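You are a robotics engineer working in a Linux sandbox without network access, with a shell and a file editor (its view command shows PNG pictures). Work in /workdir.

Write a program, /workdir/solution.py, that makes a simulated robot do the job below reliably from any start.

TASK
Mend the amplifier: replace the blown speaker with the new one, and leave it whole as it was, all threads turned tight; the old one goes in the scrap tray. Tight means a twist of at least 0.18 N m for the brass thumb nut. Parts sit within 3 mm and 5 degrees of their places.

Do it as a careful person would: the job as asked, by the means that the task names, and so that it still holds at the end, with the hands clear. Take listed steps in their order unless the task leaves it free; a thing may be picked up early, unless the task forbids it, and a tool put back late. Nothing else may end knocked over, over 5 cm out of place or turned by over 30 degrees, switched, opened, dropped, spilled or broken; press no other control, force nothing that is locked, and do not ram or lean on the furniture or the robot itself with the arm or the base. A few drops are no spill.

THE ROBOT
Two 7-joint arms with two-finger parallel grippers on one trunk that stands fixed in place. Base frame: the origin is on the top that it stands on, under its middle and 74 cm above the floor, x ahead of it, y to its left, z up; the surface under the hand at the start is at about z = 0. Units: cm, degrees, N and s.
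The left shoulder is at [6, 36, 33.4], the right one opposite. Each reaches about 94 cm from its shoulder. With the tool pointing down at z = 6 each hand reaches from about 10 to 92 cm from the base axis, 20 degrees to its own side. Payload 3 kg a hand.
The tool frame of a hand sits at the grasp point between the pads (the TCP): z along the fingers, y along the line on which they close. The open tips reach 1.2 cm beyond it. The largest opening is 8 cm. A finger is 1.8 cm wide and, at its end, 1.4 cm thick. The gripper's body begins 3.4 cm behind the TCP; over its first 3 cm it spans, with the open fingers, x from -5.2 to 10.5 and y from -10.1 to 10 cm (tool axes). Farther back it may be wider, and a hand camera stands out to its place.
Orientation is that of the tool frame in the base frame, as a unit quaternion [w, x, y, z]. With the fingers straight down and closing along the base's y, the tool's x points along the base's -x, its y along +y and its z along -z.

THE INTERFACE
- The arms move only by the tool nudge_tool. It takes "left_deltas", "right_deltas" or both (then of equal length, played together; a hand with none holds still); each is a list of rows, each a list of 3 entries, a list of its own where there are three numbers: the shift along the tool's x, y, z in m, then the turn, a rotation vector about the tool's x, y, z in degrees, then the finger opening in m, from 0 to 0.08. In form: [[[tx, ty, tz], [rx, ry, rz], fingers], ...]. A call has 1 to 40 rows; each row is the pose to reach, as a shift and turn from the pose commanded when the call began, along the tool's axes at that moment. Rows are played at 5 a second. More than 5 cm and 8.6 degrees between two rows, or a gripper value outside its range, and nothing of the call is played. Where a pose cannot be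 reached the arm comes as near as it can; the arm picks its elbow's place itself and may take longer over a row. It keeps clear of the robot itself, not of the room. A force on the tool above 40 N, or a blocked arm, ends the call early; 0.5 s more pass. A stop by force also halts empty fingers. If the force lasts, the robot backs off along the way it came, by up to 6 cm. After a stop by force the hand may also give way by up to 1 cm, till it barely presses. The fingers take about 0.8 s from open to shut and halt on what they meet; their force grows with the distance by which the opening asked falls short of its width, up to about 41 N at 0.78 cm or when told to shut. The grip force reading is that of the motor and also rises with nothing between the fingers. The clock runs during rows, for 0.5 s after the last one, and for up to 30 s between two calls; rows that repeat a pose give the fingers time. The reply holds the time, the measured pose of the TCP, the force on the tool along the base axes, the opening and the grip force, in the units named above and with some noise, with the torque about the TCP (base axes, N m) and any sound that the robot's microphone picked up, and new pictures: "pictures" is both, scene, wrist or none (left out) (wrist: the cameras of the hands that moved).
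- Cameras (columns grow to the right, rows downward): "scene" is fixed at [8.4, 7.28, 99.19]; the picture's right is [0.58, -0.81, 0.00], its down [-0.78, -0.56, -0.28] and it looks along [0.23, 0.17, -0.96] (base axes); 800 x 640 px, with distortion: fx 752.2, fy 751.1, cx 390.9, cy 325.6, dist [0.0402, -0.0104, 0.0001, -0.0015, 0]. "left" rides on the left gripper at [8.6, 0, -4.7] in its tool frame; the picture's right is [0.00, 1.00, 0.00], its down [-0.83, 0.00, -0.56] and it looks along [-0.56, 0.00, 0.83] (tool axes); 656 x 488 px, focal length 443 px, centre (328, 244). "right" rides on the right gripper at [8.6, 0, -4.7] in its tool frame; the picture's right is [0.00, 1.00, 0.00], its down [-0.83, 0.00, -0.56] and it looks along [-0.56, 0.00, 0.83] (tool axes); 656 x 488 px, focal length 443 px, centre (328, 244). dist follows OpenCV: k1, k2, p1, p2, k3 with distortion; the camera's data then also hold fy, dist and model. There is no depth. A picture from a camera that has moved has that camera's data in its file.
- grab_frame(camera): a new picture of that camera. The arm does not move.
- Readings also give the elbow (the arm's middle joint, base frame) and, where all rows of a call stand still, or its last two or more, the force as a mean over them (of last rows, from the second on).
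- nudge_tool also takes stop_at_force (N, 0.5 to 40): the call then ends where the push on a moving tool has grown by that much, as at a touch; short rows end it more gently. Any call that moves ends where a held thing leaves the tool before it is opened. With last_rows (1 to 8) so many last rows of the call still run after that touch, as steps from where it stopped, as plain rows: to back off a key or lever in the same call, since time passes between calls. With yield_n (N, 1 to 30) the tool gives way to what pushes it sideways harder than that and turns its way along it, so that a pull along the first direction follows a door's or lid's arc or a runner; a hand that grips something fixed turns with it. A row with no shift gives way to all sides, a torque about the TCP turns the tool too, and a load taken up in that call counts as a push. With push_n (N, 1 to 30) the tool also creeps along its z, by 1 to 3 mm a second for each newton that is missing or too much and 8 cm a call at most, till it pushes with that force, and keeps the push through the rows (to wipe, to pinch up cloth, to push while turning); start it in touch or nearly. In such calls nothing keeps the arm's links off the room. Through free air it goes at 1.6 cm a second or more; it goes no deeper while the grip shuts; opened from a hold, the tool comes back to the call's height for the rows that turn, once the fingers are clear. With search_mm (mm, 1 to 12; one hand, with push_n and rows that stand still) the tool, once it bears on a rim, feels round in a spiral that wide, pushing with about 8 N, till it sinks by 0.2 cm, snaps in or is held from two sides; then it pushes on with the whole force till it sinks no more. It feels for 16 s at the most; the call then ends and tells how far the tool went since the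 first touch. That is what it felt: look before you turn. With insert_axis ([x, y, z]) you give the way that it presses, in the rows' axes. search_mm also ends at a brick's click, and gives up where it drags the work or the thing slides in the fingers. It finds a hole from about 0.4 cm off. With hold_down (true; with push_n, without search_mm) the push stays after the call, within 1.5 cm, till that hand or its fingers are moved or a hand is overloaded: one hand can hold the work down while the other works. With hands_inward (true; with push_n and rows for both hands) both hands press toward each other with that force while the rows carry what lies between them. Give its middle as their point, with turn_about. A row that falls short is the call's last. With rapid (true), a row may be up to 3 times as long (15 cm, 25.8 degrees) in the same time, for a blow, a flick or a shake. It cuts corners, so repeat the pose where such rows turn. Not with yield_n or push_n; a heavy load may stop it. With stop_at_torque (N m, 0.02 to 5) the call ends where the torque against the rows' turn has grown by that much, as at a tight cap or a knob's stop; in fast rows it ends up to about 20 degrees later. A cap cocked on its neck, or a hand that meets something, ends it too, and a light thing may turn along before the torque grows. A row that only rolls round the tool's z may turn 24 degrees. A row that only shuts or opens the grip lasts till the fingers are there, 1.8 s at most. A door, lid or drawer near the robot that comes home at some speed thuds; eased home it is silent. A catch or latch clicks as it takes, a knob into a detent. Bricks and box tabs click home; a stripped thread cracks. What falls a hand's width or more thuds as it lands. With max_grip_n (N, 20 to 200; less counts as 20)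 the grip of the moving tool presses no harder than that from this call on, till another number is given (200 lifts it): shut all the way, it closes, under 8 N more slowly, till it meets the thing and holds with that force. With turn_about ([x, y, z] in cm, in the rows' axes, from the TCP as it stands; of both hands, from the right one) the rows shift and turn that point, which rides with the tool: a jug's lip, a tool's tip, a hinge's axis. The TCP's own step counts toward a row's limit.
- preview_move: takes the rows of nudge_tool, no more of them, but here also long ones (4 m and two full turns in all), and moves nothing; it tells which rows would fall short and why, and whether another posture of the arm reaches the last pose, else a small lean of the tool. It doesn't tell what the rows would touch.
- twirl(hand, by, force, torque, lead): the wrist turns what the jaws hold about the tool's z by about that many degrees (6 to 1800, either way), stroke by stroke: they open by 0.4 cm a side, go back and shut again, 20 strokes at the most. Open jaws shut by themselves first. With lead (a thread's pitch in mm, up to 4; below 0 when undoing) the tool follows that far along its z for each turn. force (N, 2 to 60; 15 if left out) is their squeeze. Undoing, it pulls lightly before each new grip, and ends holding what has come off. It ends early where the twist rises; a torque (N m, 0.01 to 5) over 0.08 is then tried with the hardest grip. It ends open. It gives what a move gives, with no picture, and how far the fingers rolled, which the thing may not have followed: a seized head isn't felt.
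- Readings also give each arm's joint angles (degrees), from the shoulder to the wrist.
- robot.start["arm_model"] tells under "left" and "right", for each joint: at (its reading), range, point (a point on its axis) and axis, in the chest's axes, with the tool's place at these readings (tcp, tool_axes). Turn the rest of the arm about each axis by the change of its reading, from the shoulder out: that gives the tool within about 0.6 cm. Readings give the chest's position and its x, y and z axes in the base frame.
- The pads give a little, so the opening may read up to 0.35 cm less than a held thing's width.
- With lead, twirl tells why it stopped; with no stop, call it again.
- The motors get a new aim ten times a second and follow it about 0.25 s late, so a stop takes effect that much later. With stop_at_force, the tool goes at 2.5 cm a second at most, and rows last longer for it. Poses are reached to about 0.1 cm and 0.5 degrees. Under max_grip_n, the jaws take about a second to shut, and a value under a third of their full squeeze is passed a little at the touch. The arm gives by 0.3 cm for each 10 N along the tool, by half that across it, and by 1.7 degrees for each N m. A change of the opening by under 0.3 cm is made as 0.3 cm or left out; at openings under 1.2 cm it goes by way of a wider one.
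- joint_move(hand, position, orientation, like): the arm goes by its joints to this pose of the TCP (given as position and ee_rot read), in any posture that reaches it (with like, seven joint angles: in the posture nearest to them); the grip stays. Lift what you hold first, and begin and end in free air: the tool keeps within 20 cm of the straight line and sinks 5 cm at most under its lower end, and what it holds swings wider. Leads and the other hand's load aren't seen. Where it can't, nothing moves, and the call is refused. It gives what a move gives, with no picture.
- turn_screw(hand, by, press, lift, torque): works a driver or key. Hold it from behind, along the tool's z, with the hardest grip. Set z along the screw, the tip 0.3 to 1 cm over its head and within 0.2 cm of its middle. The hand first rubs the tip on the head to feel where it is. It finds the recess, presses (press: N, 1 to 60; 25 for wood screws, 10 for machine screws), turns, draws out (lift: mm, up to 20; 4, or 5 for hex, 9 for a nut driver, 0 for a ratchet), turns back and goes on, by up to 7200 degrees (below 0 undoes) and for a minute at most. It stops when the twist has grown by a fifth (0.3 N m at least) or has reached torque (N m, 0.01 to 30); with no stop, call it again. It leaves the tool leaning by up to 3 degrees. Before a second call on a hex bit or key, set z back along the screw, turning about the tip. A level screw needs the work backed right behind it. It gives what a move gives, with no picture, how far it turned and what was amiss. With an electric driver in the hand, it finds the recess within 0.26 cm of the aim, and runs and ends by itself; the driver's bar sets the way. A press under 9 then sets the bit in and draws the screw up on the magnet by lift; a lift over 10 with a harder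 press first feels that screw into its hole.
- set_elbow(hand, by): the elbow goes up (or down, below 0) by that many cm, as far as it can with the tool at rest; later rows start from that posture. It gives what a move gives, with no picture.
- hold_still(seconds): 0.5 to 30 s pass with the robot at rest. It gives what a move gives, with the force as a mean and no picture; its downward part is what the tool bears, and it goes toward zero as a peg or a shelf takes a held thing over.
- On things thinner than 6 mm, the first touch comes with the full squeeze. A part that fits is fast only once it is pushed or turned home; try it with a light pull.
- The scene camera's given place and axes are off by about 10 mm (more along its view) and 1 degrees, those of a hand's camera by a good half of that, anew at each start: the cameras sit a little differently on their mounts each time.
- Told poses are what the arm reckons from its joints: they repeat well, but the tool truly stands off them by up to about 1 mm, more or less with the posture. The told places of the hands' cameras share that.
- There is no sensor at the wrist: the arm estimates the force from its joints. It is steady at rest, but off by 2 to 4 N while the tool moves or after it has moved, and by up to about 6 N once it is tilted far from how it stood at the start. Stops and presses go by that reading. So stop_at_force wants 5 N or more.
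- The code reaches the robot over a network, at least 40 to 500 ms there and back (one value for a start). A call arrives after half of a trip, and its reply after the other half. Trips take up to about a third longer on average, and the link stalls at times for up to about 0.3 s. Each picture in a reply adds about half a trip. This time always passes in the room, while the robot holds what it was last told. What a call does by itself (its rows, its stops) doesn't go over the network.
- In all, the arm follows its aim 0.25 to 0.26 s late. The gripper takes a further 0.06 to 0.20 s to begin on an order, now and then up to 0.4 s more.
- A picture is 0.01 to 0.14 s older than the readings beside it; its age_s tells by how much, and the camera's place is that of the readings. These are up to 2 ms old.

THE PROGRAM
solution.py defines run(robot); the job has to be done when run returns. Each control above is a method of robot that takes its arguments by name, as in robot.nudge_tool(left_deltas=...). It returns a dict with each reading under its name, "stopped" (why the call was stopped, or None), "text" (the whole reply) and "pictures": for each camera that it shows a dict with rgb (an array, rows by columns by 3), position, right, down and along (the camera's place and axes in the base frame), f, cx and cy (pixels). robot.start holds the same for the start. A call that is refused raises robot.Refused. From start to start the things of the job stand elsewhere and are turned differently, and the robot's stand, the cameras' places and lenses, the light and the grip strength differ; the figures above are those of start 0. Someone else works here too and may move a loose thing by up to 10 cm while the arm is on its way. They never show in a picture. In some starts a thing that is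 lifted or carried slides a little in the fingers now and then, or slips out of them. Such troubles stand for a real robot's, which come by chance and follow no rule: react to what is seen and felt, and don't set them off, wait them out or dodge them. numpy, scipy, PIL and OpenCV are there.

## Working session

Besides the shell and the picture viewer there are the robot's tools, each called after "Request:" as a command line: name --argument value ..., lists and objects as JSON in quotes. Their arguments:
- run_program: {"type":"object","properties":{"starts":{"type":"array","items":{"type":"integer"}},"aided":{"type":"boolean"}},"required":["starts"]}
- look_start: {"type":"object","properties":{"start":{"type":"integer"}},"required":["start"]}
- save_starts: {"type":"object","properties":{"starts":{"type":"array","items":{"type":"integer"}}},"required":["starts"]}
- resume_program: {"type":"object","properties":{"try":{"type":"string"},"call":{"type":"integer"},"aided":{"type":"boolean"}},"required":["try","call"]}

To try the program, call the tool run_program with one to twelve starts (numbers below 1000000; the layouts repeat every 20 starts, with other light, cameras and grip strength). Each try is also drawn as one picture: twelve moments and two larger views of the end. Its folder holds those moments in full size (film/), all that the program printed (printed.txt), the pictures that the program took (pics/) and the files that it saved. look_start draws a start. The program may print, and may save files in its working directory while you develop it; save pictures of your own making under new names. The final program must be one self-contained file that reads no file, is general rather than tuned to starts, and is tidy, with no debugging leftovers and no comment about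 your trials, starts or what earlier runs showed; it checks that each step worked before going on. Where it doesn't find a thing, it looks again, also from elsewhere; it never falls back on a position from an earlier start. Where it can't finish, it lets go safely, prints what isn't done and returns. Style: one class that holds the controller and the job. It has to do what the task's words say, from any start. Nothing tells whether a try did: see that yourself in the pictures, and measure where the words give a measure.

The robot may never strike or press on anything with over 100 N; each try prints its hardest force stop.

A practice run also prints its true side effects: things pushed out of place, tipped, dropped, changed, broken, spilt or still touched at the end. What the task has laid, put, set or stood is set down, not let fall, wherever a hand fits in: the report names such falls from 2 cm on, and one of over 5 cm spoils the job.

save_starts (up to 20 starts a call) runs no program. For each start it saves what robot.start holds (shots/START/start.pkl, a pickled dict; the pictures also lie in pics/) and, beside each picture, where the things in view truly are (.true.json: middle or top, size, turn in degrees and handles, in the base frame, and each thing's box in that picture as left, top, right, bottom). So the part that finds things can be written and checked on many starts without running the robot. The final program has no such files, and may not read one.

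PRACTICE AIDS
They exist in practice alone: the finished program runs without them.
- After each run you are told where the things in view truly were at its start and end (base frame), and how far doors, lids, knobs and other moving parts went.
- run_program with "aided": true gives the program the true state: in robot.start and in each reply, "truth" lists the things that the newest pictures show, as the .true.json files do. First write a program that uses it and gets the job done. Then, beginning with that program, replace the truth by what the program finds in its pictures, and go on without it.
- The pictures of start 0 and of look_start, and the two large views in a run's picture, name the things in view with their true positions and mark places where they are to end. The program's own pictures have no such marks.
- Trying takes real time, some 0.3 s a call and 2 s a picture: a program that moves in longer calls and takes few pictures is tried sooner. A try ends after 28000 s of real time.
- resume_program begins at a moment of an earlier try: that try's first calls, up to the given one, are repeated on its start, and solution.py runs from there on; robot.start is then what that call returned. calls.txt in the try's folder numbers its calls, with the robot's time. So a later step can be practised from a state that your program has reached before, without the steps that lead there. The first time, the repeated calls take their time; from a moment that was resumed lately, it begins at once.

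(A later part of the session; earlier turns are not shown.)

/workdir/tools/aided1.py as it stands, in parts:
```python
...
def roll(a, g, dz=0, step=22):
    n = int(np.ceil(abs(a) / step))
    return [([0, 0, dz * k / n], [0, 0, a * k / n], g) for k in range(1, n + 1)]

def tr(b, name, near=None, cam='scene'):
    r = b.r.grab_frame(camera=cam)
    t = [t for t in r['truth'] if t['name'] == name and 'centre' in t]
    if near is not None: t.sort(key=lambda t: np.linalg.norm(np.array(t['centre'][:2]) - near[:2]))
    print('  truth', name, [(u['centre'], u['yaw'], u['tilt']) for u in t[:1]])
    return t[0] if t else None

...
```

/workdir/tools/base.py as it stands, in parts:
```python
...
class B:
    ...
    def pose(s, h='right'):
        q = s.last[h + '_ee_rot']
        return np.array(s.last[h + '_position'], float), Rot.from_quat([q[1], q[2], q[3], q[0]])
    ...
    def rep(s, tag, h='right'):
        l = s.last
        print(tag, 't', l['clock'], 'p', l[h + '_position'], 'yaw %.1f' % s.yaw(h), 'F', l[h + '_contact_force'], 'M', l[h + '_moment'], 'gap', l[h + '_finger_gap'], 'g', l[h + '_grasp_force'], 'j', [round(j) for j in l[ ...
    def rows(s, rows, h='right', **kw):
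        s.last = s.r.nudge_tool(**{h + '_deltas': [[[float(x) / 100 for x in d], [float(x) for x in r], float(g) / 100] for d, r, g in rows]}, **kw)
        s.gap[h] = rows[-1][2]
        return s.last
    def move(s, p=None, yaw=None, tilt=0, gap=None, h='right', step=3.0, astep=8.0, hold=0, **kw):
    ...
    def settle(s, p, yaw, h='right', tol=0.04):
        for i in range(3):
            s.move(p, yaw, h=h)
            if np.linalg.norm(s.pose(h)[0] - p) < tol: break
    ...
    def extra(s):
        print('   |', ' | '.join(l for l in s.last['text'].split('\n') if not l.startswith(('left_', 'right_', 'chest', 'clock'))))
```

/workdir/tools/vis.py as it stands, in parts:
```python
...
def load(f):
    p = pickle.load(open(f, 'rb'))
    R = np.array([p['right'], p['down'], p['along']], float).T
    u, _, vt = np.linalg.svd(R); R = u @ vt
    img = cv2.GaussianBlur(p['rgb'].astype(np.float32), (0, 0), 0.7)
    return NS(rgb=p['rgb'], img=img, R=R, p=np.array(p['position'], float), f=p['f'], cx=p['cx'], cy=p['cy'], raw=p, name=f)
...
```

Request:
resume_program --try "007_start2" --call 59 --aided true

```text
start 2: the program ran to its end; ended at 285 s after 104 calls; force stops 0; side effects: sp nut1 is still touched; picture: runs/011_start2/film.png
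truly, at the start (base frame, cm): new speaker middle [33.7, 50.0, 3.4], turned -79.0 degrees; clamp bar middle [30.0, 19.0, 7.6], turned -90.0 degrees; brass thumb nut middle [30.0, 25.8, 8.6], turned -90.0 degrees; brass thumb nut middle [30.0, 12.2, 8.6], turned -90.0 degrees; blown speaker middle [30.4, 19.0, 4.6], turned -90.0 degrees; scrap tray top [37.0, -3.2, 1.3], turned -90.0 degrees; speaker change leaflet middle [60.4, 19.5, 13.3], turned -90.0 degrees; blue pedal lead middle [31.4, 65.3, 0.4]; scrap tray middle [37.0, -3.2, 2.0], turned -90.0 degrees; blue patch plug middle [20.5, 63.2, 0.7], turned -90.0 degrees; red pedal lead middle [31.4, 73.7, 0.4]; practice amplifier cabinet middle [32.6, 19.0, 4.9], turned -90.0 degrees; amplifier work board middle [32.0, 19.0, 0.5], turned -90.0 degrees; drum pad set volume knob middle [81.1, -7.0, 8.4], turned to 0.0 degrees (shut 0.0, open 270.0)
truly, at the end (base frame, cm): new speaker middle [33.7, 50.0, 3.4], turned -79.0 degrees; clamp bar middle [29.9, 18.9, 7.6], turned -90.0 degrees; brass thumb nut middle [29.9, 25.7, 8.6], turned -90.0 degrees; brass thumb nut middle [30.1, 11.9, 10.2], turned 177.0 degrees; blown speaker middle [30.3, 18.9, 4.6], turned -90.0 degrees; scrap tray top [37.0, -3.2, 1.3], turned -90.0 degrees; practice amplifier cabinet middle [32.5, 18.9, 4.9], turned -90.0 degrees; amplifier work board middle [32.0, 19.0, 0.5], turned -90.0 degrees; scrap tray middle [37.0, -3.2, 2.0], turned -90.0 degrees; speaker change leaflet middle [60.4, 19.5, 13.3], turned -90.0 degrees; blue pedal lead middle [31.4, 65.3, 0.4]; blue patch plug middle [20.5, 63.2, 0.7], turned -90.0 degrees; blue patch plug middle [20.5, 67.4, 0.7], turned -90.0 degrees; red pedal lead middle [31.4, 73.7,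 0.4]; yellow patch plug middle [20.5, -25.2, 0.7], turned -90.0 degrees; yellow pedal lead middle [31.4, -27.3, 0.4]
truly, parts that move: drum pad set volume knob turns from 0 (shut) to 270 (open) degrees: 0 at the start, 0 to 0 on the way, 0 at the end
 9.92] [-2.7, -1.4, 0.7] pulled [30.01 12.09  9.92] [-1.2, 2.5, -8.9] 2.34
  truth brass thumb nut [([30.0, 12.2, 9.2], -7.0, 0)]
(0.1, 0) above [30.24 12.13 10.79] pressed [30.26 12.15 10.31] [-1.5, -3.5, 11.5] turned [30.4  12.19 10.29] [2.1, -0.3, 8.4] pulled [30.2  12.17 10.28] [0.6, 0.4, 0.6] 2.34
  truth brass thumb nut [([30.2, 12.2, 9.6], -7.0, 0)]
(-0.1, 0) above [29.99 12.11 10.83] pressed [30.01 12.09  9.93] [0.3, -0.8, 2.2] turned [30.01 12.09  9.9 ] [-0.2, 0.3, -0.5] pulled [30.   12.09  9.9 ] [2.2, 4.2, -9.5] 2.34
  truth brass thumb nut [([29.9, 12.1, 9.2], -7.0, 0)]
(0, 0.1) above [30.1  12.21 10.83] pressed [30.11 12.25 10.27] [-1.2, -3.2, 7.5] turned [30.25 12.34 10.27] [1.3, -1.6, 8.0] pulled [30.1  12.23 10.28] [-0.1, 0.4, -0.2] 2.34
  truth brass thumb nut [([30.0, 12.3, 9.6], -7.0, 1)]
(0, -0.1) above [30.11 12.11 10.76] pressed [30.13 12.12 10.26] [-1.5, -1.0, 9.1] turned [30.29 12.06 10.26] [1.8, -3.0, 9.4] pulled [30.14 12.08 10.27] [-0.2, 0.5, 0.8] 2.34
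  truth brass thumb nut [([30.1, 12.1, 9.6], -7.0, 0)]
(0.18, 0) above [30.33 12.1  10.77] pressed [30.37 12.12 10.25] [-0.6, -3.0, 10.4] turned [30.47 12.11 10.27] [2.0, -2.1, 8.8] pulled [30.31 12.13 10.27] [0.1, 1.3, 0.2] 2.34
  truth brass thumb nut [([30.3, 12.2, 9.6], -7.0, 1)]
(0, 0.18) above [30.15 12.25 10.8 ] pressed [30.18 12.35 10.24] [-2.8, -2.5, 7.9] turned [30.25 12.36 10.25] [2.0, -1.4, 7.2] pulled [30.13 12.33 10.33] [-0.3, -0.5, 0.5] 2.34
  truth brass thumb nut [([30.1, 12.4, 9.6], -7.0, 1)]
(-0.18, 0) above [29.91 12.11 10.79] pressed [29.92 12.1   9.88] [-1.0, -0.6, -1.9] turned [29.92 12.09  9.84] [0.0, -0.3, 0.0] pulled [29.92 12.09  9.85] [2.0, 2.9, -9.1] 2.34
  truth brass thumb nut [([29.9, 12.1, 9.2], -7.0, 0)]
(0, -0.18) above [30.12 11.96 10.77] pressed [30.16 11.99 10.2 ] [-1.9, -1.8, 6.8] turned [30.24 12.02 10.23] [2.0, -2.0, 7.8] pulled [30.15 11.92 10.28] [0.8, 1.6, 0.4] 2.34
  truth brass thumb nut [([30.1, 12.0, 9.6], -7.0, 1)]
(0.28, 0) above [30.37 12.1  10.79] pressed [30.44 12.12 10.22] [-0.8, -2.8, 6.7] turned [30.49 12.1  10.21] [1.2, -2.1, 7.5] pulled [30.41 12.09 10.22] [1.3, 0.8, -1.4] 2.34
  truth brass thumb nut [([30.4, 12.1, 9.6], -7.0, 1)]
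(0, -0.28) above [30.14 11.83 10.84] pressed [30.11 11.86 10.2 ] [-0.5, -1.6, 5.4] turned [30.18 11.81 10.22] [0.1, -2.4, 7.8] pulled [30.07 11.8  10.3 ] [-0.4, 0.5, 0.5] 2.34
  truth brass thumb nut [([30.0, 11.9, 9.6], -7.0, 1)]
  truth practice amplifier cabinet [([32.5, 18.9, 4.9], -90.0, 0)]
```

```bash
cd /workdir; (cat tools/base.py; sed -n '1,13p' tools/aided1.py; cat <<'EOF'
def run(robot):
    b = B(robot); b.gap['right'] = 1.8
    c = np.array([29.95, 12.1])
    for d in [(0.2, 0), (0, 0.25), (-0.25, 0), (0, -0.25), (0.25, 0.25), (-0.3, 0.2)]:
        t = c + d
        b.settle([*t, 10.6], 180); p0 = b.pose()[0]; t0 = b.last['clock']
        b.rows([(Z, Z, 1.8)] * 3, push_n=8, search_mm=5); p1 = b.pose()[0]; F1 = b.last['right_contact_force']; b.extra(); print(b.last['clock'] - t0)
        b.rows(roll(120, 1.8, 0.03)); p2 = b.pose()[0]; F2 = b.last['right_contact_force']
        b.rows([([0, 0, -0.4], Z, 1.8)] * 3); p3 = b.pose()[0]; F3 = b.last['right_contact_force']
        print(d, 'above', p0, 'pressed', p1, F1, 'turned', p2, F2, 'pulled', p3, F3, b.last['right_finger_gap']); tr(b, N, c, 'right')
        b.move([*p2], None)
        b.rows(roll(-185, 1.8, -0.05))
        b.move([*b.pose()[0][:2], 10.8], step=0.3, stop_at_force=20)
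        if b.last['stopped']: b.rep('stuck'); break
    tr(b, 'practice amplifier cabinet', c, 'right')
EOF
) > solution.py; python -c "import ast;ast.parse(open('solution.py').read())"
```

```text
(no output)
```

Request:
resume_program --try "007_start2" --call 59 --aided true

```text
start 2: the program ran to its end; ended at 261 s after 58 calls; force stops 0; side effects: sp nut1 is still touched; picture: runs/012_start2/film.png
truly, at the start (base frame, cm): new speaker middle [33.7, 50.0, 3.4], turned -79.0 degrees; clamp bar middle [30.0, 19.0, 7.6], turned -90.0 degrees; brass thumb nut middle [30.0, 25.8, 8.6], turned -90.0 degrees; brass thumb nut middle [30.0, 12.2, 8.6], turned -90.0 degrees; blown speaker middle [30.4, 19.0, 4.6], turned -90.0 degrees; scrap tray top [37.0, -3.2, 1.3], turned -90.0 degrees; speaker change leaflet middle [60.4, 19.5, 13.3], turned -90.0 degrees; blue pedal lead middle [31.4, 65.3, 0.4]; scrap tray middle [37.0, -3.2, 2.0], turned -90.0 degrees; blue patch plug middle [20.5, 63.2, 0.7], turned -90.0 degrees; red pedal lead middle [31.4, 73.7, 0.4]; practice amplifier cabinet middle [32.6, 19.0, 4.9], turned -90.0 degrees; amplifier work board middle [32.0, 19.0, 0.5], turned -90.0 degrees; drum pad set volume knob middle [81.1, -7.0, 8.4], turned to 0.0 degrees (shut 0.0, open 270.0)
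truly, at the end (base frame, cm): new speaker middle [33.7, 50.0, 3.4], turned -79.0 degrees; clamp bar middle [29.5, 18.6, 7.6], turned -92.0 degrees; brass thumb nut middle [29.7, 25.4, 8.6], turned -91.0 degrees; brass thumb nut middle [29.5, 12.0, 10.1], turned 177.0 degrees; blown speaker middle [30.0, 18.6, 4.6], turned -91.0 degrees; scrap tray top [37.0, -3.2, 1.3], turned -90.0 degrees; practice amplifier cabinet middle [32.2, 18.6, 4.9], turned -92.0 degrees; amplifier work board middle [32.0, 19.0, 0.5], turned -90.0 degrees; scrap tray middle [37.0, -3.2, 2.0], turned -90.0 degrees; speaker change leaflet middle [60.4, 19.5, 13.3], turned -90.0 degrees; blue pedal lead middle [31.4, 65.3, 0.4]; blue patch plug middle [20.5, 63.2, 0.7], turned -90.0 degrees; blue patch plug middle [20.5, 67.4, 0.7], turned -90.0 degrees; red pedal lead middle [31.4, 73.7, 0.4]; yellow patch plug middle [20.5, -25.2, 0.7], turned -90.0 degrees; yellow pedal lead middle [31.4, -27.3, 0.4]
truly, parts that move: drum pad set volume knob turns from 0 (shut) to 270 (open) degrees: 0 at the start, 0 to 0 on the way, 0 at the end
 12.2, 9.2], -7.0, 0)]
   | right joints allow a turn about the tool's z of: [270.0, -130.0] | the right tool went since the first touch: [-0.19, -0.36, -0.36] | stopped in row 3 (right hand): it sank and bears again, or is held from two sides; the commanded pose is now the measured one
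7.900000000000006
(0, 0.25) above [29.93 12.38 10.61] pressed [29.73 12.01  9.96] [-0.6, 1.5, 0.2] turned [29.79 12.05  9.89] [2.0, 1.5, -1.5] pulled [29.74 12.03  9.89] [2.7, 4.1, -10.2] 2.34
  truth brass thumb nut [([29.7, 12.0, 9.2], -7.0, 0)]
   | right joints allow a turn about the tool's z of: [270.0, -130.0] | the right tool went since the first touch: [0.02, -0.05, -0.27] | stopped in row 3 (right hand): it sank and bears again, or is held from two sides; the commanded pose is now the measured one
6.0
(-0.25, 0) above [29.6  12.09 10.63] pressed [29.64 11.97  9.94] [0.4, -0.6, 0.7] turned [29.69 12.02  9.92] [1.2, 1.2, -0.5] pulled [29.64 12.    9.92] [0.8, 4.5, -9.3] 2.34
  truth brass thumb nut [([29.6, 12.0, 9.2], -7.0, 0)]
   | right joints allow a turn about the tool's z of: [270.0, -130.0] | the right tool went since the first touch: [-0.39, 0.09, -0.35] | stopped in row 3 (right hand): it sank and bears again, or is held from two sides; the commanded pose is now the measured one
7.0
(0, -0.25) above [29.94 11.88 10.61] pressed [29.56 11.93  9.94] [1.2, 1.3, 1.0] turned [29.63 11.95  9.91] [2.8, 1.7, -0.9] pulled [29.6  11.93  9.91] [4.3, 5.0, -10.3] 2.34
  truth brass thumb nut [([29.5, 11.9, 9.2], -7.0, 0)]
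   | right joints allow a turn about the tool's z of: [270.0, -130.0] | the right tool went since the first touch: [-0.17, -0.49, -0.01]
17.200000000000017
(0.25, 0.25) above [30.19 12.34 10.67] pressed [30.03 11.85 10.27] [3.6, -1.5, 8.2] turned [29.87 11.89 10.27] [1.4, -1.1, 5.9] pulled [29.78 11.89 10.3 ] [-0.7, 0.5, 0.4] 2.34
  truth brass thumb nut [([29.7, 11.9, 9.6], -7.0, 1)]
   | right joints allow a turn about the tool's z of: [270.0, -130.0] | the right tool went since the first touch: [-0.33, -0.51, -0.35] | stopped in row 3 (right hand): it sank and bears again, or is held from two sides; the commanded pose is now the measured one
14.900000000000006
(-0.3, 0.2) above [29.73 12.38 10.59] pressed [29.42 11.85  9.94] [0.2, 1.6, 1.3] turned [29.5  11.91  9.88] [2.8, 2.4, 1.0] pulled [29.43 11.87  9.87] [3.5, 6.1, -8.7] 2.34
  truth brass thumb nut [([29.4, 11.9, 9.2], -8.0, 0)]
  truth practice amplifier cabinet [([32.2, 18.6, 4.9], -92.0, 0)]
```

```bash
cd /workdir; cut -c1-420 runs/012_start2/printed.txt
```

```text
   | right joints allow a turn about the tool's z of: [270.0, -130.0] | the right tool went since the first touch: [-0.36, -0.08, -0.36] | stopped in row 3 (right hand): it sank and bears again, or is held from two sides; the commanded pose is now the measured one
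7.699999999999989
(0.2, 0) above [30.22 12.19 10.6 ] pressed [29.87 12.11  9.94] [1.2, 0.5, 0.8] turned [29.91 12.12  9.91] [0.3, -1.6, 0.7] pulled [29.9  12.12  9.91] [2.3, 4.1, -9.7] 2.34
  truth brass thumb nut [([29.8, 12.2, 9.2], -7.0, 0)]
   | right joints allow a turn about the tool's z of: [270.0, -130.0] | the right tool went since the first touch: [-0.19, -0.36, -0.36] | stopped in row 3 (right hand): it sank and bears again, or is held from two sides; the commanded pose is now the measured one
7.900000000000006
(0, 0.25) above [29.93 12.38 10.61] pressed [29.73 12.01  9.96] [-0.6, 1.5, 0.2] turned [29.79 12.05  9.89] [2.0, 1.5, -1.5] pulled [29.74 12.03  9.89] [2.7, 4.1, -10.2] 2.34
  truth brass thumb nut [([29.7, 12.0, 9.2], -7.0, 0)]
   | right joints allow a turn about the tool's z of: [270.0, -130.0] | the right tool went since the first touch: [0.02, -0.05, -0.27] | stopped in row 3 (right hand): it sank and bears again, or is held from two sides; the commanded pose is now the measured one
6.0
(-0.25, 0) above [29.6  12.09 10.63] pressed [29.64 11.97  9.94] [0.4, -0.6, 0.7] turned [29.69 12.02  9.92] [1.2, 1.2, -0.5] pulled [29.64 12.    9.92] [0.8, 4.5, -9.3] 2.34
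  truth brass thumb nut [([29.6, 12.0, 9.2], -7.0, 0)]
   | right joints allow a turn about the tool's z of: [270.0, -130.0] | the right tool went since the first touch: [-0.39, 0.09, -0.35] | stopped in row 3 (right hand): it sank and bears again, or is held from two sides; the commanded pose is now the measured one
7.0
(0, -0.25) above [29.94 11.88 10.61] pressed [29.56 11.93  9.94] [1.2, 1.3, 1.0] turned [29.63 11.95  9.91] [2.8, 1.7, -0.9] pulled [29.6  11.93  9.91] [4.3, 5.0, -10.3] 2.34
  truth brass thumb nut [([29.5, 11.9, 9.2], -7.0, 0)]
   | right joints allow a turn about the tool's z of: [270.0, -130.0] | the right tool went since the first touch: [-0.17, -0.49, -0.01]
17.200000000000017
(0.25, 0.25) above [30.19 12.34 10.67] pressed [30.03 11.85 10.27] [3.6, -1.5, 8.2] turned [29.87 11.89 10.27] [1.4, -1.1, 5.9] pulled [29.78 11.89 10.3 ] [-0.7, 0.5, 0.4] 2.34
  truth brass thumb nut [([29.7, 11.9, 9.6], -7.0, 1)]
   | right joints allow a turn about the tool's z of: [270.0, -130.0] | the right tool went since the first touch: [-0.33, -0.51, -0.35] | stopped in row 3 (right hand): it sank and bears again, or is held from two sides; the commanded pose is now the measured one
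14.900000000000006
(-0.3, 0.2) above [29.73 12.38 10.59] pressed [29.42 11.85  9.94] [0.2, 1.6, 1.3] turned [29.5  11.91  9.88] [2.8, 2.4, 1.0] pulled [29.43 11.87  9.87] [3.5, 6.1, -8.7] 2.34
  truth brass thumb nut [([29.4, 11.9, 9.2], -8.0, 0)]
  truth practice amplifier cabinet [([32.2, 18.6, 4.9], -92.0, 0)]
```

```bash
cd /workdir; (cat tools/base.py; sed -n '1,13p' tools/aided1.py; cat <<'EOF'
def run(robot):
    b = B(robot); b.gap['right'] = 0
    b.rep('start')
    c = np.array([30.0, 19.0]); tr(b, 'blown speaker', c, 'right')
    for d in [(0, 0, 0), (0.15, 0, 0), (-0.15, 0, 0), (0, 0.15, 0), (0, -0.15, 0), (0.3, 0, 0), (0, 0.3, 0), (-0.3, 0, 0), (0, -0.3, 0), (0, 0, 4), (0, 0, -8), (0,0,15), (0.45, 0, 0), (-0.35, -0.35, 0)]:
        t = c + d[:2]
        b.settle([*t, 9], 90 + d[2]); p0 = b.pose()[0]
        b.move([*t, 6.3], 90 + d[2], step=0.15, stop_at_force=10); p1 = b.pose()[0]; F1 = b.last['right_contact_force']
        print(d, 'above', p0, 'pressed', p1, F1, (b.last['stopped'] or '')[:20]); tr(b, 'blown speaker', c, 'right')
        b.move([*b.pose()[0][:2], 9], step=0.5, stop_at_force=20)
        if b.last['stopped']: b.rep('stuck'); break
    tr(b, 'practice amplifier cabinet', c, 'right')
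EOF
) > solution.py; python -c "import ast;ast.parse(open('solution.py').read())"
```

```text
(no output)
```

Request:
resume_program --try "007_start2" --call 153 --aided true

```text
start 2: the program ran to its end; ended at 422 s after 79 calls; force stops 0; side effects: sp old is still touched; picture: runs/013_start2/film.png
truly, at the start (base frame, cm): new speaker middle [33.7, 50.0, 3.4], turned -79.0 degrees; clamp bar middle [30.0, 19.0, 7.6], turned -90.0 degrees; brass thumb nut middle [30.0, 25.8, 8.6], turned -90.0 degrees; brass thumb nut middle [30.0, 12.2, 8.6], turned -90.0 degrees; blown speaker middle [30.4, 19.0, 4.6], turned -90.0 degrees; scrap tray top [37.0, -3.2, 1.3], turned -90.0 degrees; speaker change leaflet middle [60.4, 19.5, 13.3], turned -90.0 degrees; blue pedal lead middle [31.4, 65.3, 0.4]; scrap tray middle [37.0, -3.2, 2.0], turned -90.0 degrees; blue patch plug middle [20.5, 63.2, 0.7], turned -90.0 degrees; red pedal lead middle [31.4, 73.7, 0.4]; practice amplifier cabinet middle [32.6, 19.0, 4.9], turned -90.0 degrees; amplifier work board middle [32.0, 19.0, 0.5], turned -90.0 degrees; drum pad set volume knob middle [81.1, -7.0, 8.4], turned to 0.0 degrees (shut 0.0, open 270.0)
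truly, at the end (base frame, cm): new speaker middle [33.7, 50.0, 3.4], turned -79.0 degrees; blown speaker middle [30.0, 18.7, 7.0], turned -90.0 degrees; scrap tray top [37.0, -3.2, 1.3], turned -90.0 degrees; practice amplifier cabinet middle [32.6, 19.0, 4.9], turned -90.0 degrees; amplifier work board middle [32.0, 19.0, 0.5], turned -90.0 degrees; scrap tray middle [37.0, -3.2, 2.0], turned -90.0 degrees; speaker change leaflet middle [60.4, 19.5, 13.3], turned -90.0 degrees; blue pedal lead middle [31.4, 65.3, 0.4]; blue patch plug middle [20.5, 63.2, 0.7], turned -90.0 degrees; blue patch plug middle [20.5, 67.4, 0.7], turned -90.0 degrees; red pedal lead middle [31.4, 73.7, 0.4]
truly, parts that move: drum pad set volume knob turns from 0 (shut) to 270 (open) degrees: 0 at the start, 0 to 0 on the way, 0 at the end
start t 297.7 p [29.96, 19.01, 15.49] yaw 89.8 F [0.1, -0.3, -3.4] M [0.06, 0.08, 0.06] gap 5.4 g 41.4 j [-65, -35, 128, 114, 37, 49, -48] stop 
  truth blown speaker [([30.3, 19.0, 13.6], -90.0, 0)]
(0, 0, 0) above [29.98 18.92  8.96] pressed [30.04 19.06  6.57] [0.2, 0.7, 4.8] 
  truth blown speaker [([30.4, 19.1, 4.6], -90.0, 0)]
(0.15, 0, 0) above [30.17 18.95  8.94] pressed [30.11 19.01  6.72] [-1.4, -0.6, -2.7] stopped in row 18 (r
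  truth blown speaker [([30.5, 19.1, 4.8], -90.0, 1)]
(-0.15, 0, 0) above [29.86 19.09  9.02] pressed [29.84 19.    6.56] [-0.7, 0.2, -3.0] stopped in row 19 (r
  truth blown speaker [([30.2, 19.0, 4.6], -90.0, 0)]
(0, 0.15, 0) above [29.93 19.14  9.03] pressed [29.97 19.1   6.64] [-0.5, 0.6, -3.3] stopped in row 19 (r
  truth blown speaker [([30.3, 19.2, 4.7], -90.0, 0)]
(0, -0.15, 0) above [30.04 18.8   9.05] pressed [30.03 18.93  6.53] [1.1, 0.8, 3.9] 
  truth blown speaker [([30.4, 19.0, 4.6], -90.0, 0)]
(0.3, 0, 0) above [30.34 19.02  8.97] pressed [30.2  18.98  6.74] [0.2, 0.6, -3.0] stopped in row 18 (r
  truth blown speaker [([30.6, 19.0, 4.8], -90.0, 0)]
(0, 0.3, 0) above [29.98 19.33  9.01] pressed [30.01 19.33  6.86] [-0.2, 0.6, -2.4] stopped in row 18 (r
  truth blown speaker [([30.3, 19.4, 4.9], -90.0, 0)]
(-0.3, 0, 0) above [29.76 18.99  9.01] pressed [29.82 18.98  6.56] [3.0, 2.5, -1.7] stopped in row 19 (r
  truth blown speaker [([30.2, 19.0, 4.6], -90.0, 0)]
(0, -0.3, 0) above [29.99 18.67  8.98] pressed [30.   18.82  6.52] [-3.0, 4.6, 2.2] 
  truth blown speaker [([30.3, 18.9, 4.6], -90.0, 0)]
(0, 0, 4) above [30.06 19.06  9.  ] pressed [29.97 19.06  6.51] [1.2, 1.9, 2.2] 
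  truth blown speaker [([30.3, 19.1, 4.6], -86.0, 0)]
(0, 0, -8) above [30.06 19.08  9.03] pressed [29.98 19.05  6.52] [-0.1, 1.6, -1.3] stopped in row 19 (r
  truth blown speaker [([30.3, 19.0, 4.6], -98.0, 0)]
(0, 0, 15) above [29.98 19.03  9.01] pressed [30.09 19.01  6.51] [0.4, -0.8, 7.4] 
  truth blown speaker [([30.4, 19.2, 4.6], -75.0, 0)]
(0.45, 0, 0) above [30.44 18.97  9.02] pressed [30.49 19.08  7.35] [0.0, -0.2, -2.0] stopped in row 16 (r
  truth blown speaker [([30.8, 19.1, 5.5], -90.0, 0)]
(-0.35, -0.35, 0) above [29.63 18.62  9.06] pressed [29.8  18.78  6.88] [1.8, 2.5, -0.5] stopped in row 19 (r
  truth blown speaker [([30.1, 18.8, 5.0], -90.0, 0)]
  truth practice amplifier cabinet [([32.6, 19.0, 4.9], -90.0, 0)]
```

```bash
cd /workdir; nproc; cat tools/mont.py; R=runs/007_start2; python tools/mont.py out/m1.jpg 3 0.8 $R/v_r_over.png $R/v_r_c0.png $R/v_r_c1.png $R/v_r_c2.png $R/v_r_c3.png $R/v_r_c4.png; python tools/mont.py out/m2.jpg 3 0.8 $R/v_n0_above.png $R/v_n0_at.png $R/v_n0_held.png $R/v_n0_park.png $R/v_bar_held.png $R/v_park_top.png $R/v_old_above.png $R/v_old_held.png $R/v_old_tray.png
```

```text
2
import sys
from PIL import Image, ImageDraw
out=sys.argv[1]; cols=int(sys.argv[2]); sc=float(sys.argv[3]); fs=sys.argv[4:]
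ims=[Image.open(f).convert('RGB') for f in fs]
w=int(max(i.width for i in ims)*sc); h=int(max(i.height for i in ims)*sc)
M=Image.new('RGB',(w*cols,h*((len(ims)+cols-1)//cols)))
for k,i in enumerate(ims):
    j=i.resize((int(i.width*sc),int(i.height*sc)),Image.LANCZOS)
    ImageDraw.Draw(j).text((3,3),'/'.join(fs[k].split('/')[-3:]),fill=(255,255,0))
    M.paste(j,(k%cols*w,k//cols*h))
M.save(out,quality=92)
```

View /workdir/out/m1.jpg

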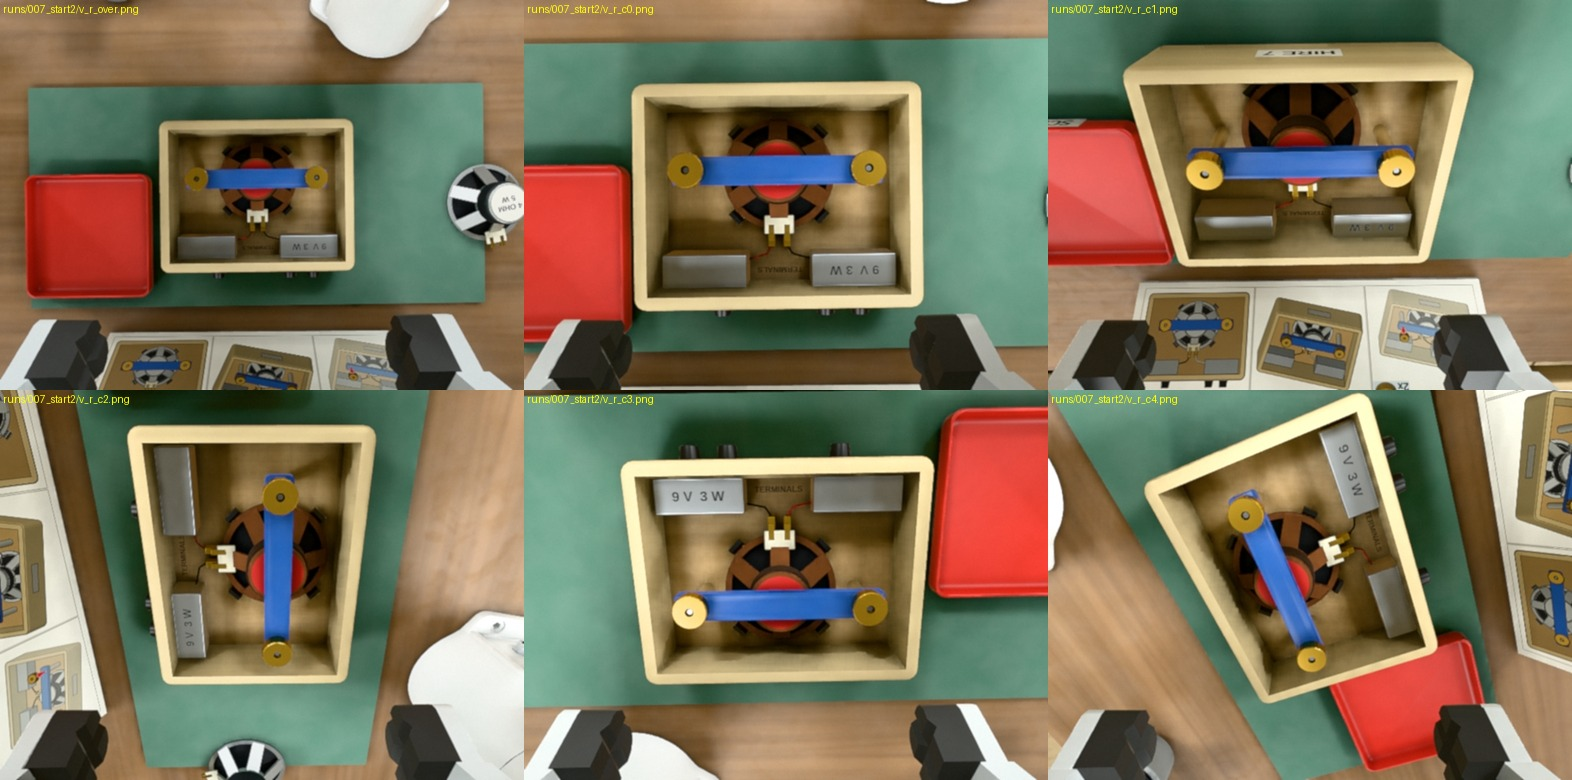

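View /workdir/out/m2.jpg

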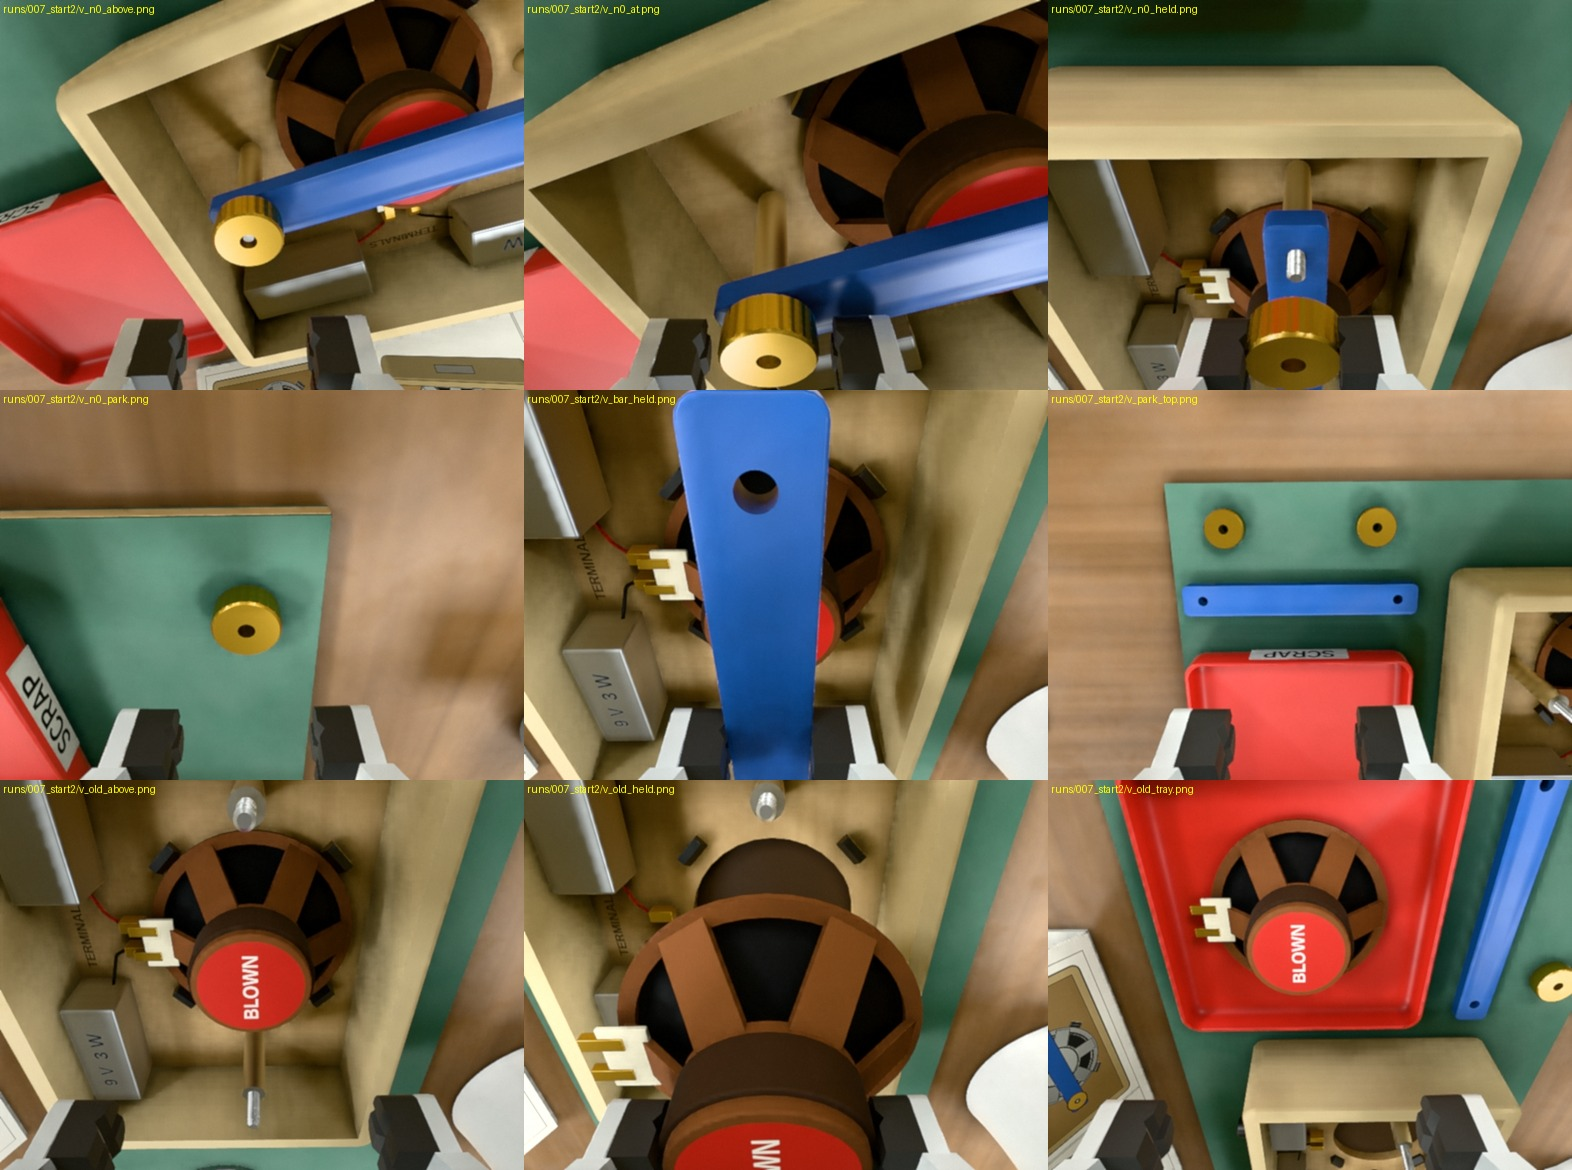

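```bash
cd /workdir; R=runs/002_start0; python tools/mont.py out/m1.jpg 3 0.8 $R/v_sp_top.png $R/v_sp_obl.png $R/v_sp_obl90.png runs/007_start13/v_empty_top.png runs/007_start13/v_n1_held.png runs/007_start13/v_bar_held.png; python - <<'EOF'
import pickle
p=pickle.load(open('runs/007_start13/v_n1_held.pkl','rb'))
print({k:v for k,v in p.items() if k not in('rgb','truth')})
s=pickle.load(open('shots/3/start.pkl','rb'))
print(s.keys()); print({k:v for k,v in s['pictures']['scene'].items() if k!='rgb'}); print(s['arm_model']['left'])
EOF
```

```text
{'position': array([30.01, 17.27, 16.79]), 'right': array([-1.    , -0.0056, -0.001 ]), 'down': array([-0.0051,  0.8279,  0.5608]), 'along': array([-0.0023,  0.5608, -0.8279]), 'f': 442.7, 'cx': 328.0, 'cy': 244.0, 'age_s': 0.031, 'tcp': [30.09, 25.83, 12.05], 'q': [0.001, 0.709, -0.705, 0.001], 'gap': 2.36}
dict_keys(['stopped', 'text', 'clock', 'left_position', 'left_ee_rot', 'left_contact_force', 'left_moment', 'left_finger_gap', 'left_grasp_force', 'left_joint angles', 'left_elbow', 'right_position', 'right_ee_rot', 'right_contact_force', 'right_moment', 'right_finger_gap', 'right_grasp_force', 'right_joint angles', 'right_elbow', 'chest position', 'chest axes', 'pictures', 'arm_model'])
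{'position': array([ 6.31, 17.46, 97.52]), 'right': array([ 0.1171, -0.9931,  0.    ]), 'down': array([-0.9598, -0.1132, -0.257 ]), 'along': array([ 0.2552,  0.0301, -0.9664]), 'f': 863.4, 'cx': 390.9, 'cy': 325.6, 'fy': 862.0, 'dist': array([ 0.0402, -0.0104,  0.0001, -0.0015,  0.    ]), 'model': 'radial', 'age_s': 0.055}
{'at': [-26.68, -28.12, 2.43, 141.9, 1.22, 66.25, -25.38], 'range': [[-164.0, 164.0], [-99.0, 99.0], [-164.0, 164.0], [6.0, 174.0], [-164.0, 164.0], [-33.0, 179.0], [-209.0, 119.0]], 'point': [[6.0, 36.0, 0.0], [6.0, 36.0, 0.0], [-7.31, 29.31, 27.87], [-0.66, 32.26, 31.76], [34.27, 48.38, 23.81], [34.27, 48.38, 23.81], [42.23, 52.11, 13.11]], 'axis': [[0.0, 0.0, -1.0], [-0.449, 0.8935, 0.0], [0.4212, 0.2116, -0.8819], [-0.4152, 0.9095, 0.02], [-0.829, -0.3873, 0.4034], [-0.423, 0.9061, 0.0006], [0.0009, -0.0002, 1.0]], 'slides': [False, False, False, False, False, False, False], 'tcp': [42.22, 52.11, 3.11], 'tool_axes': [[-1.0, 0.0062, 0.0009], [0.0062, 1.0, 0.0002], [-0.0009, 0.0002, -1.0]]}
```

View /workdir/out/m1.jpg

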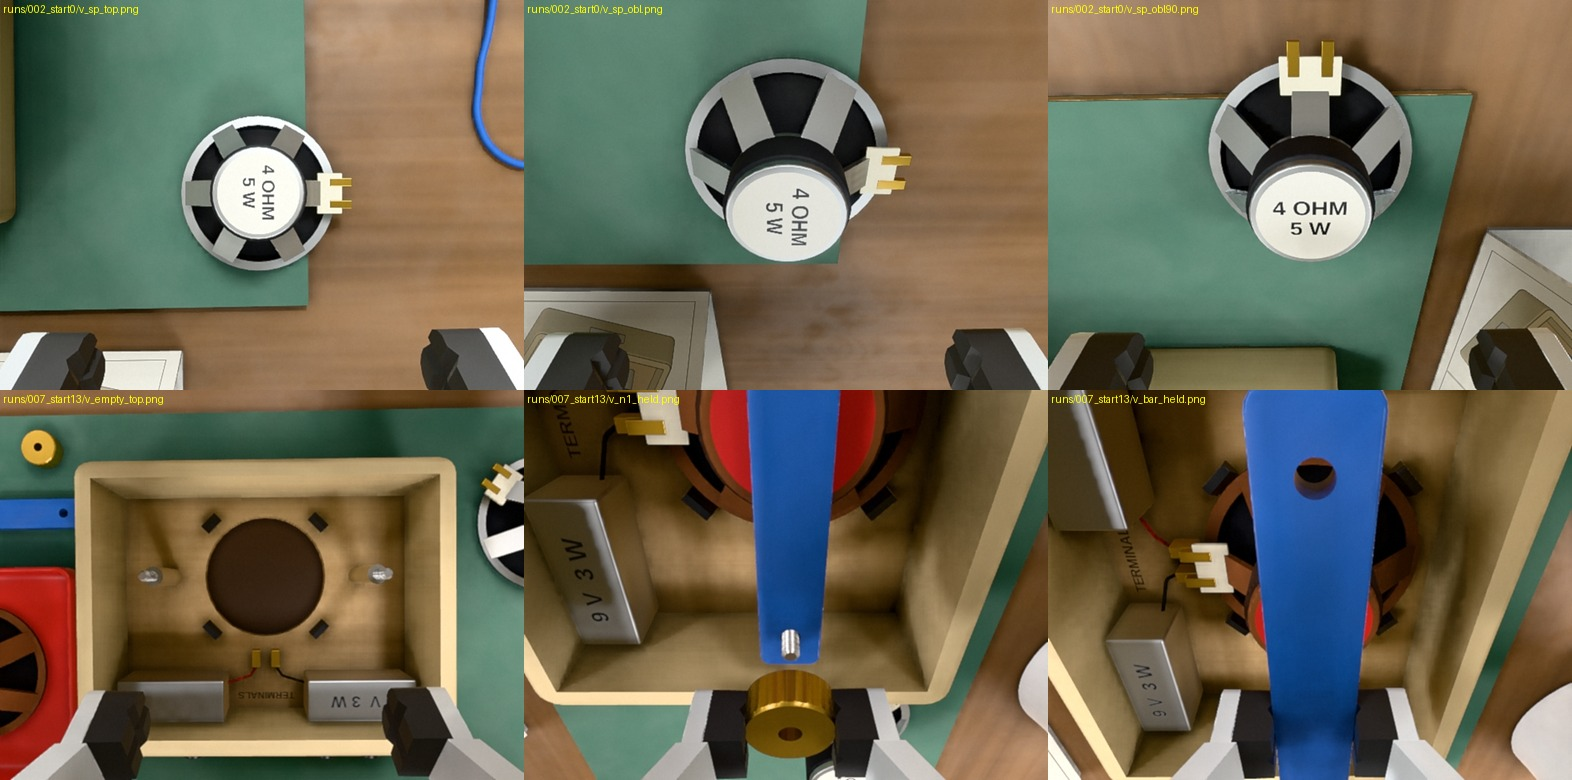

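```bash
cd /workdir; cat tools/dim2.py | head -60; grep -n "stop" runs/007_start13/printed.txt | grep -v "stop $" | cut -c1-260; python - <<'EOF'
import pickle,json
s=pickle.load(open('/workdir/shots/3/start.pkl','rb'))
print(s['text'][:1500])
EOF
ls runs/007_start2/pics | head -5; python -c "import cv2,scipy,numpy;print(cv2.__version__,scipy.__version__,numpy.__version__)"
```

```text
import sys; sys.path.insert(0,'tools')
from vis import *
np.set_printoptions(precision=3,suppress=True,linewidth=200)
L=np.array([1/3]*3)
m=np.load('out/mount_002_start0.npy')
V=[load(f'runs/002_start0/v_{n}.pkl') for n in ['sp_top','sp_obl','sp_obl90']]
for nm,r,z,w in [('rim out',5.15,1.1,-L),('rim in',4.5,1.1,L),('label',2.25,5.9,-L),('cap',2.55,5.85,-L)]:
    print(nm,solve([(v,lambda y:circle(y[:3],y[3],90),lambda y:m,w) for v in V],[39.3,46.7,z,r],[4,3,2,1.5],None,True))
def ortho(v,m,c,z,half,res=0.02):
    a=np.arange(-half,half,res); X,Y=np.meshgrid(c[0]+a,c[1]-a)
    uv=(proj(v,np.dstack([X,Y,0*X+z]),m)-0.5).astype(np.float32)
    im=cv2.remap(v.rgb,uv[...,0],uv[...,1],cv2.INTER_CUBIC)
    for k in range(-int(half),int(half)+1):
        p=int((k+half)/res); cv2.line(im,(p,0),(p,8),(255,255,0),1); cv2.line(im,(0,p),(8,p),(255,255,0),1)
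        for j in range(-int(half),int(half)+1): cv2.circle(im,(p,int((j+half)/res)),1,(255,0,255),-1)
    return im
rows=[np.hstack([ortho(v,m,(39.3,46.7),z,6.4) for v in V]) for z in (1.15,2.9)]
cv2.imwrite('out/a.jpg',np.vstack(rows)[...,::-1])
10:nut down t 134.0 p [20.04, -7.99, 2.24] yaw 90.2 F [-1.5, -5.1, 16.2] M [-0.11, 0.11, -0.06] gap 2.36 g 33.0 j [61, 16, -5, 166, -27, -2, -6] stop stopped in row 7 (right hand): the force on the tool changed by as muc
15:nut down t 243.6 p [20.03, 2.06, 2.38] yaw 89.8 F [-0.4, -0.3, 0.1] M [-0.01, 0.07, 0.02] gap 2.36 g 33.8 j [29, 26, 30, 148, -53, 16, 19] stop stopped in row 7 (right hand): the force on the tool changed by as muc
21:bar down t 270.0 p [24.98, -2.98, 2.31] yaw 90.3 F [-0.7, -0.3, -0.1] M [0.0, 0.06, 0.02] gap 2.14 g 42.8 j [12, 26, 35, 151, -63, 17, 16] stop stopped in row 7 (right hand): the force on the tool changed by as muc
27:old down t 301.5 p [37.03, -3.18, 5.77] yaw 89.8 F [-0.2, 0.1, -2.8] M [-0.11, 0.2, 0.01] gap 5.39 g 42.7 j [-84, -26, 138, 143, 45, 24, -76] stop stopped in row 8 (right hand): the force on the tool changed by as muc
clock: 0.0
left_position: [42.23, 52.1, 36.5]
left_ee_rot: [-0.001, 0.004, 1.0, 0.0]
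left_contact_force: [0.0, 0.1, 0.1]
left_moment: [-0.01, 0.01, 0.01]
left_finger_gap: 8.0
left_grasp_force: 0.1
left_joint angles: [-26.7, -28.1, 2.4, 141.9, 1.2, 66.3, -25.4]
left_elbow: [-0.6, 32.29, 65.22]
right_position: [54.41, 0.35, 33.38]
right_ee_rot: [0.0, 0.0, 1.0, 0.0]
right_contact_force: [0.1, 0.1, -0.1]
right_moment: [-0.01, 0.0, 0.01]
right_finger_gap: 8.0
right_grasp_force: 0.1
right_joint angles: [32.5, 9.9, 4.8, 105.6, -0.9, 64.6, 37.5]
right_elbow: [16.99, -28.2, 63.1]
chest position: [-0.0, 0.01, 33.41]
chest axes: [[1.0, -0.0004, 0.0], [0.0004, 1.0, 0.0], [0.0, 0.0, 1.0]]
000_left.json
000_left.png
000_right.json
000_right.png
000_scene.json
4.12.0 1.16.1 2.3.5
```

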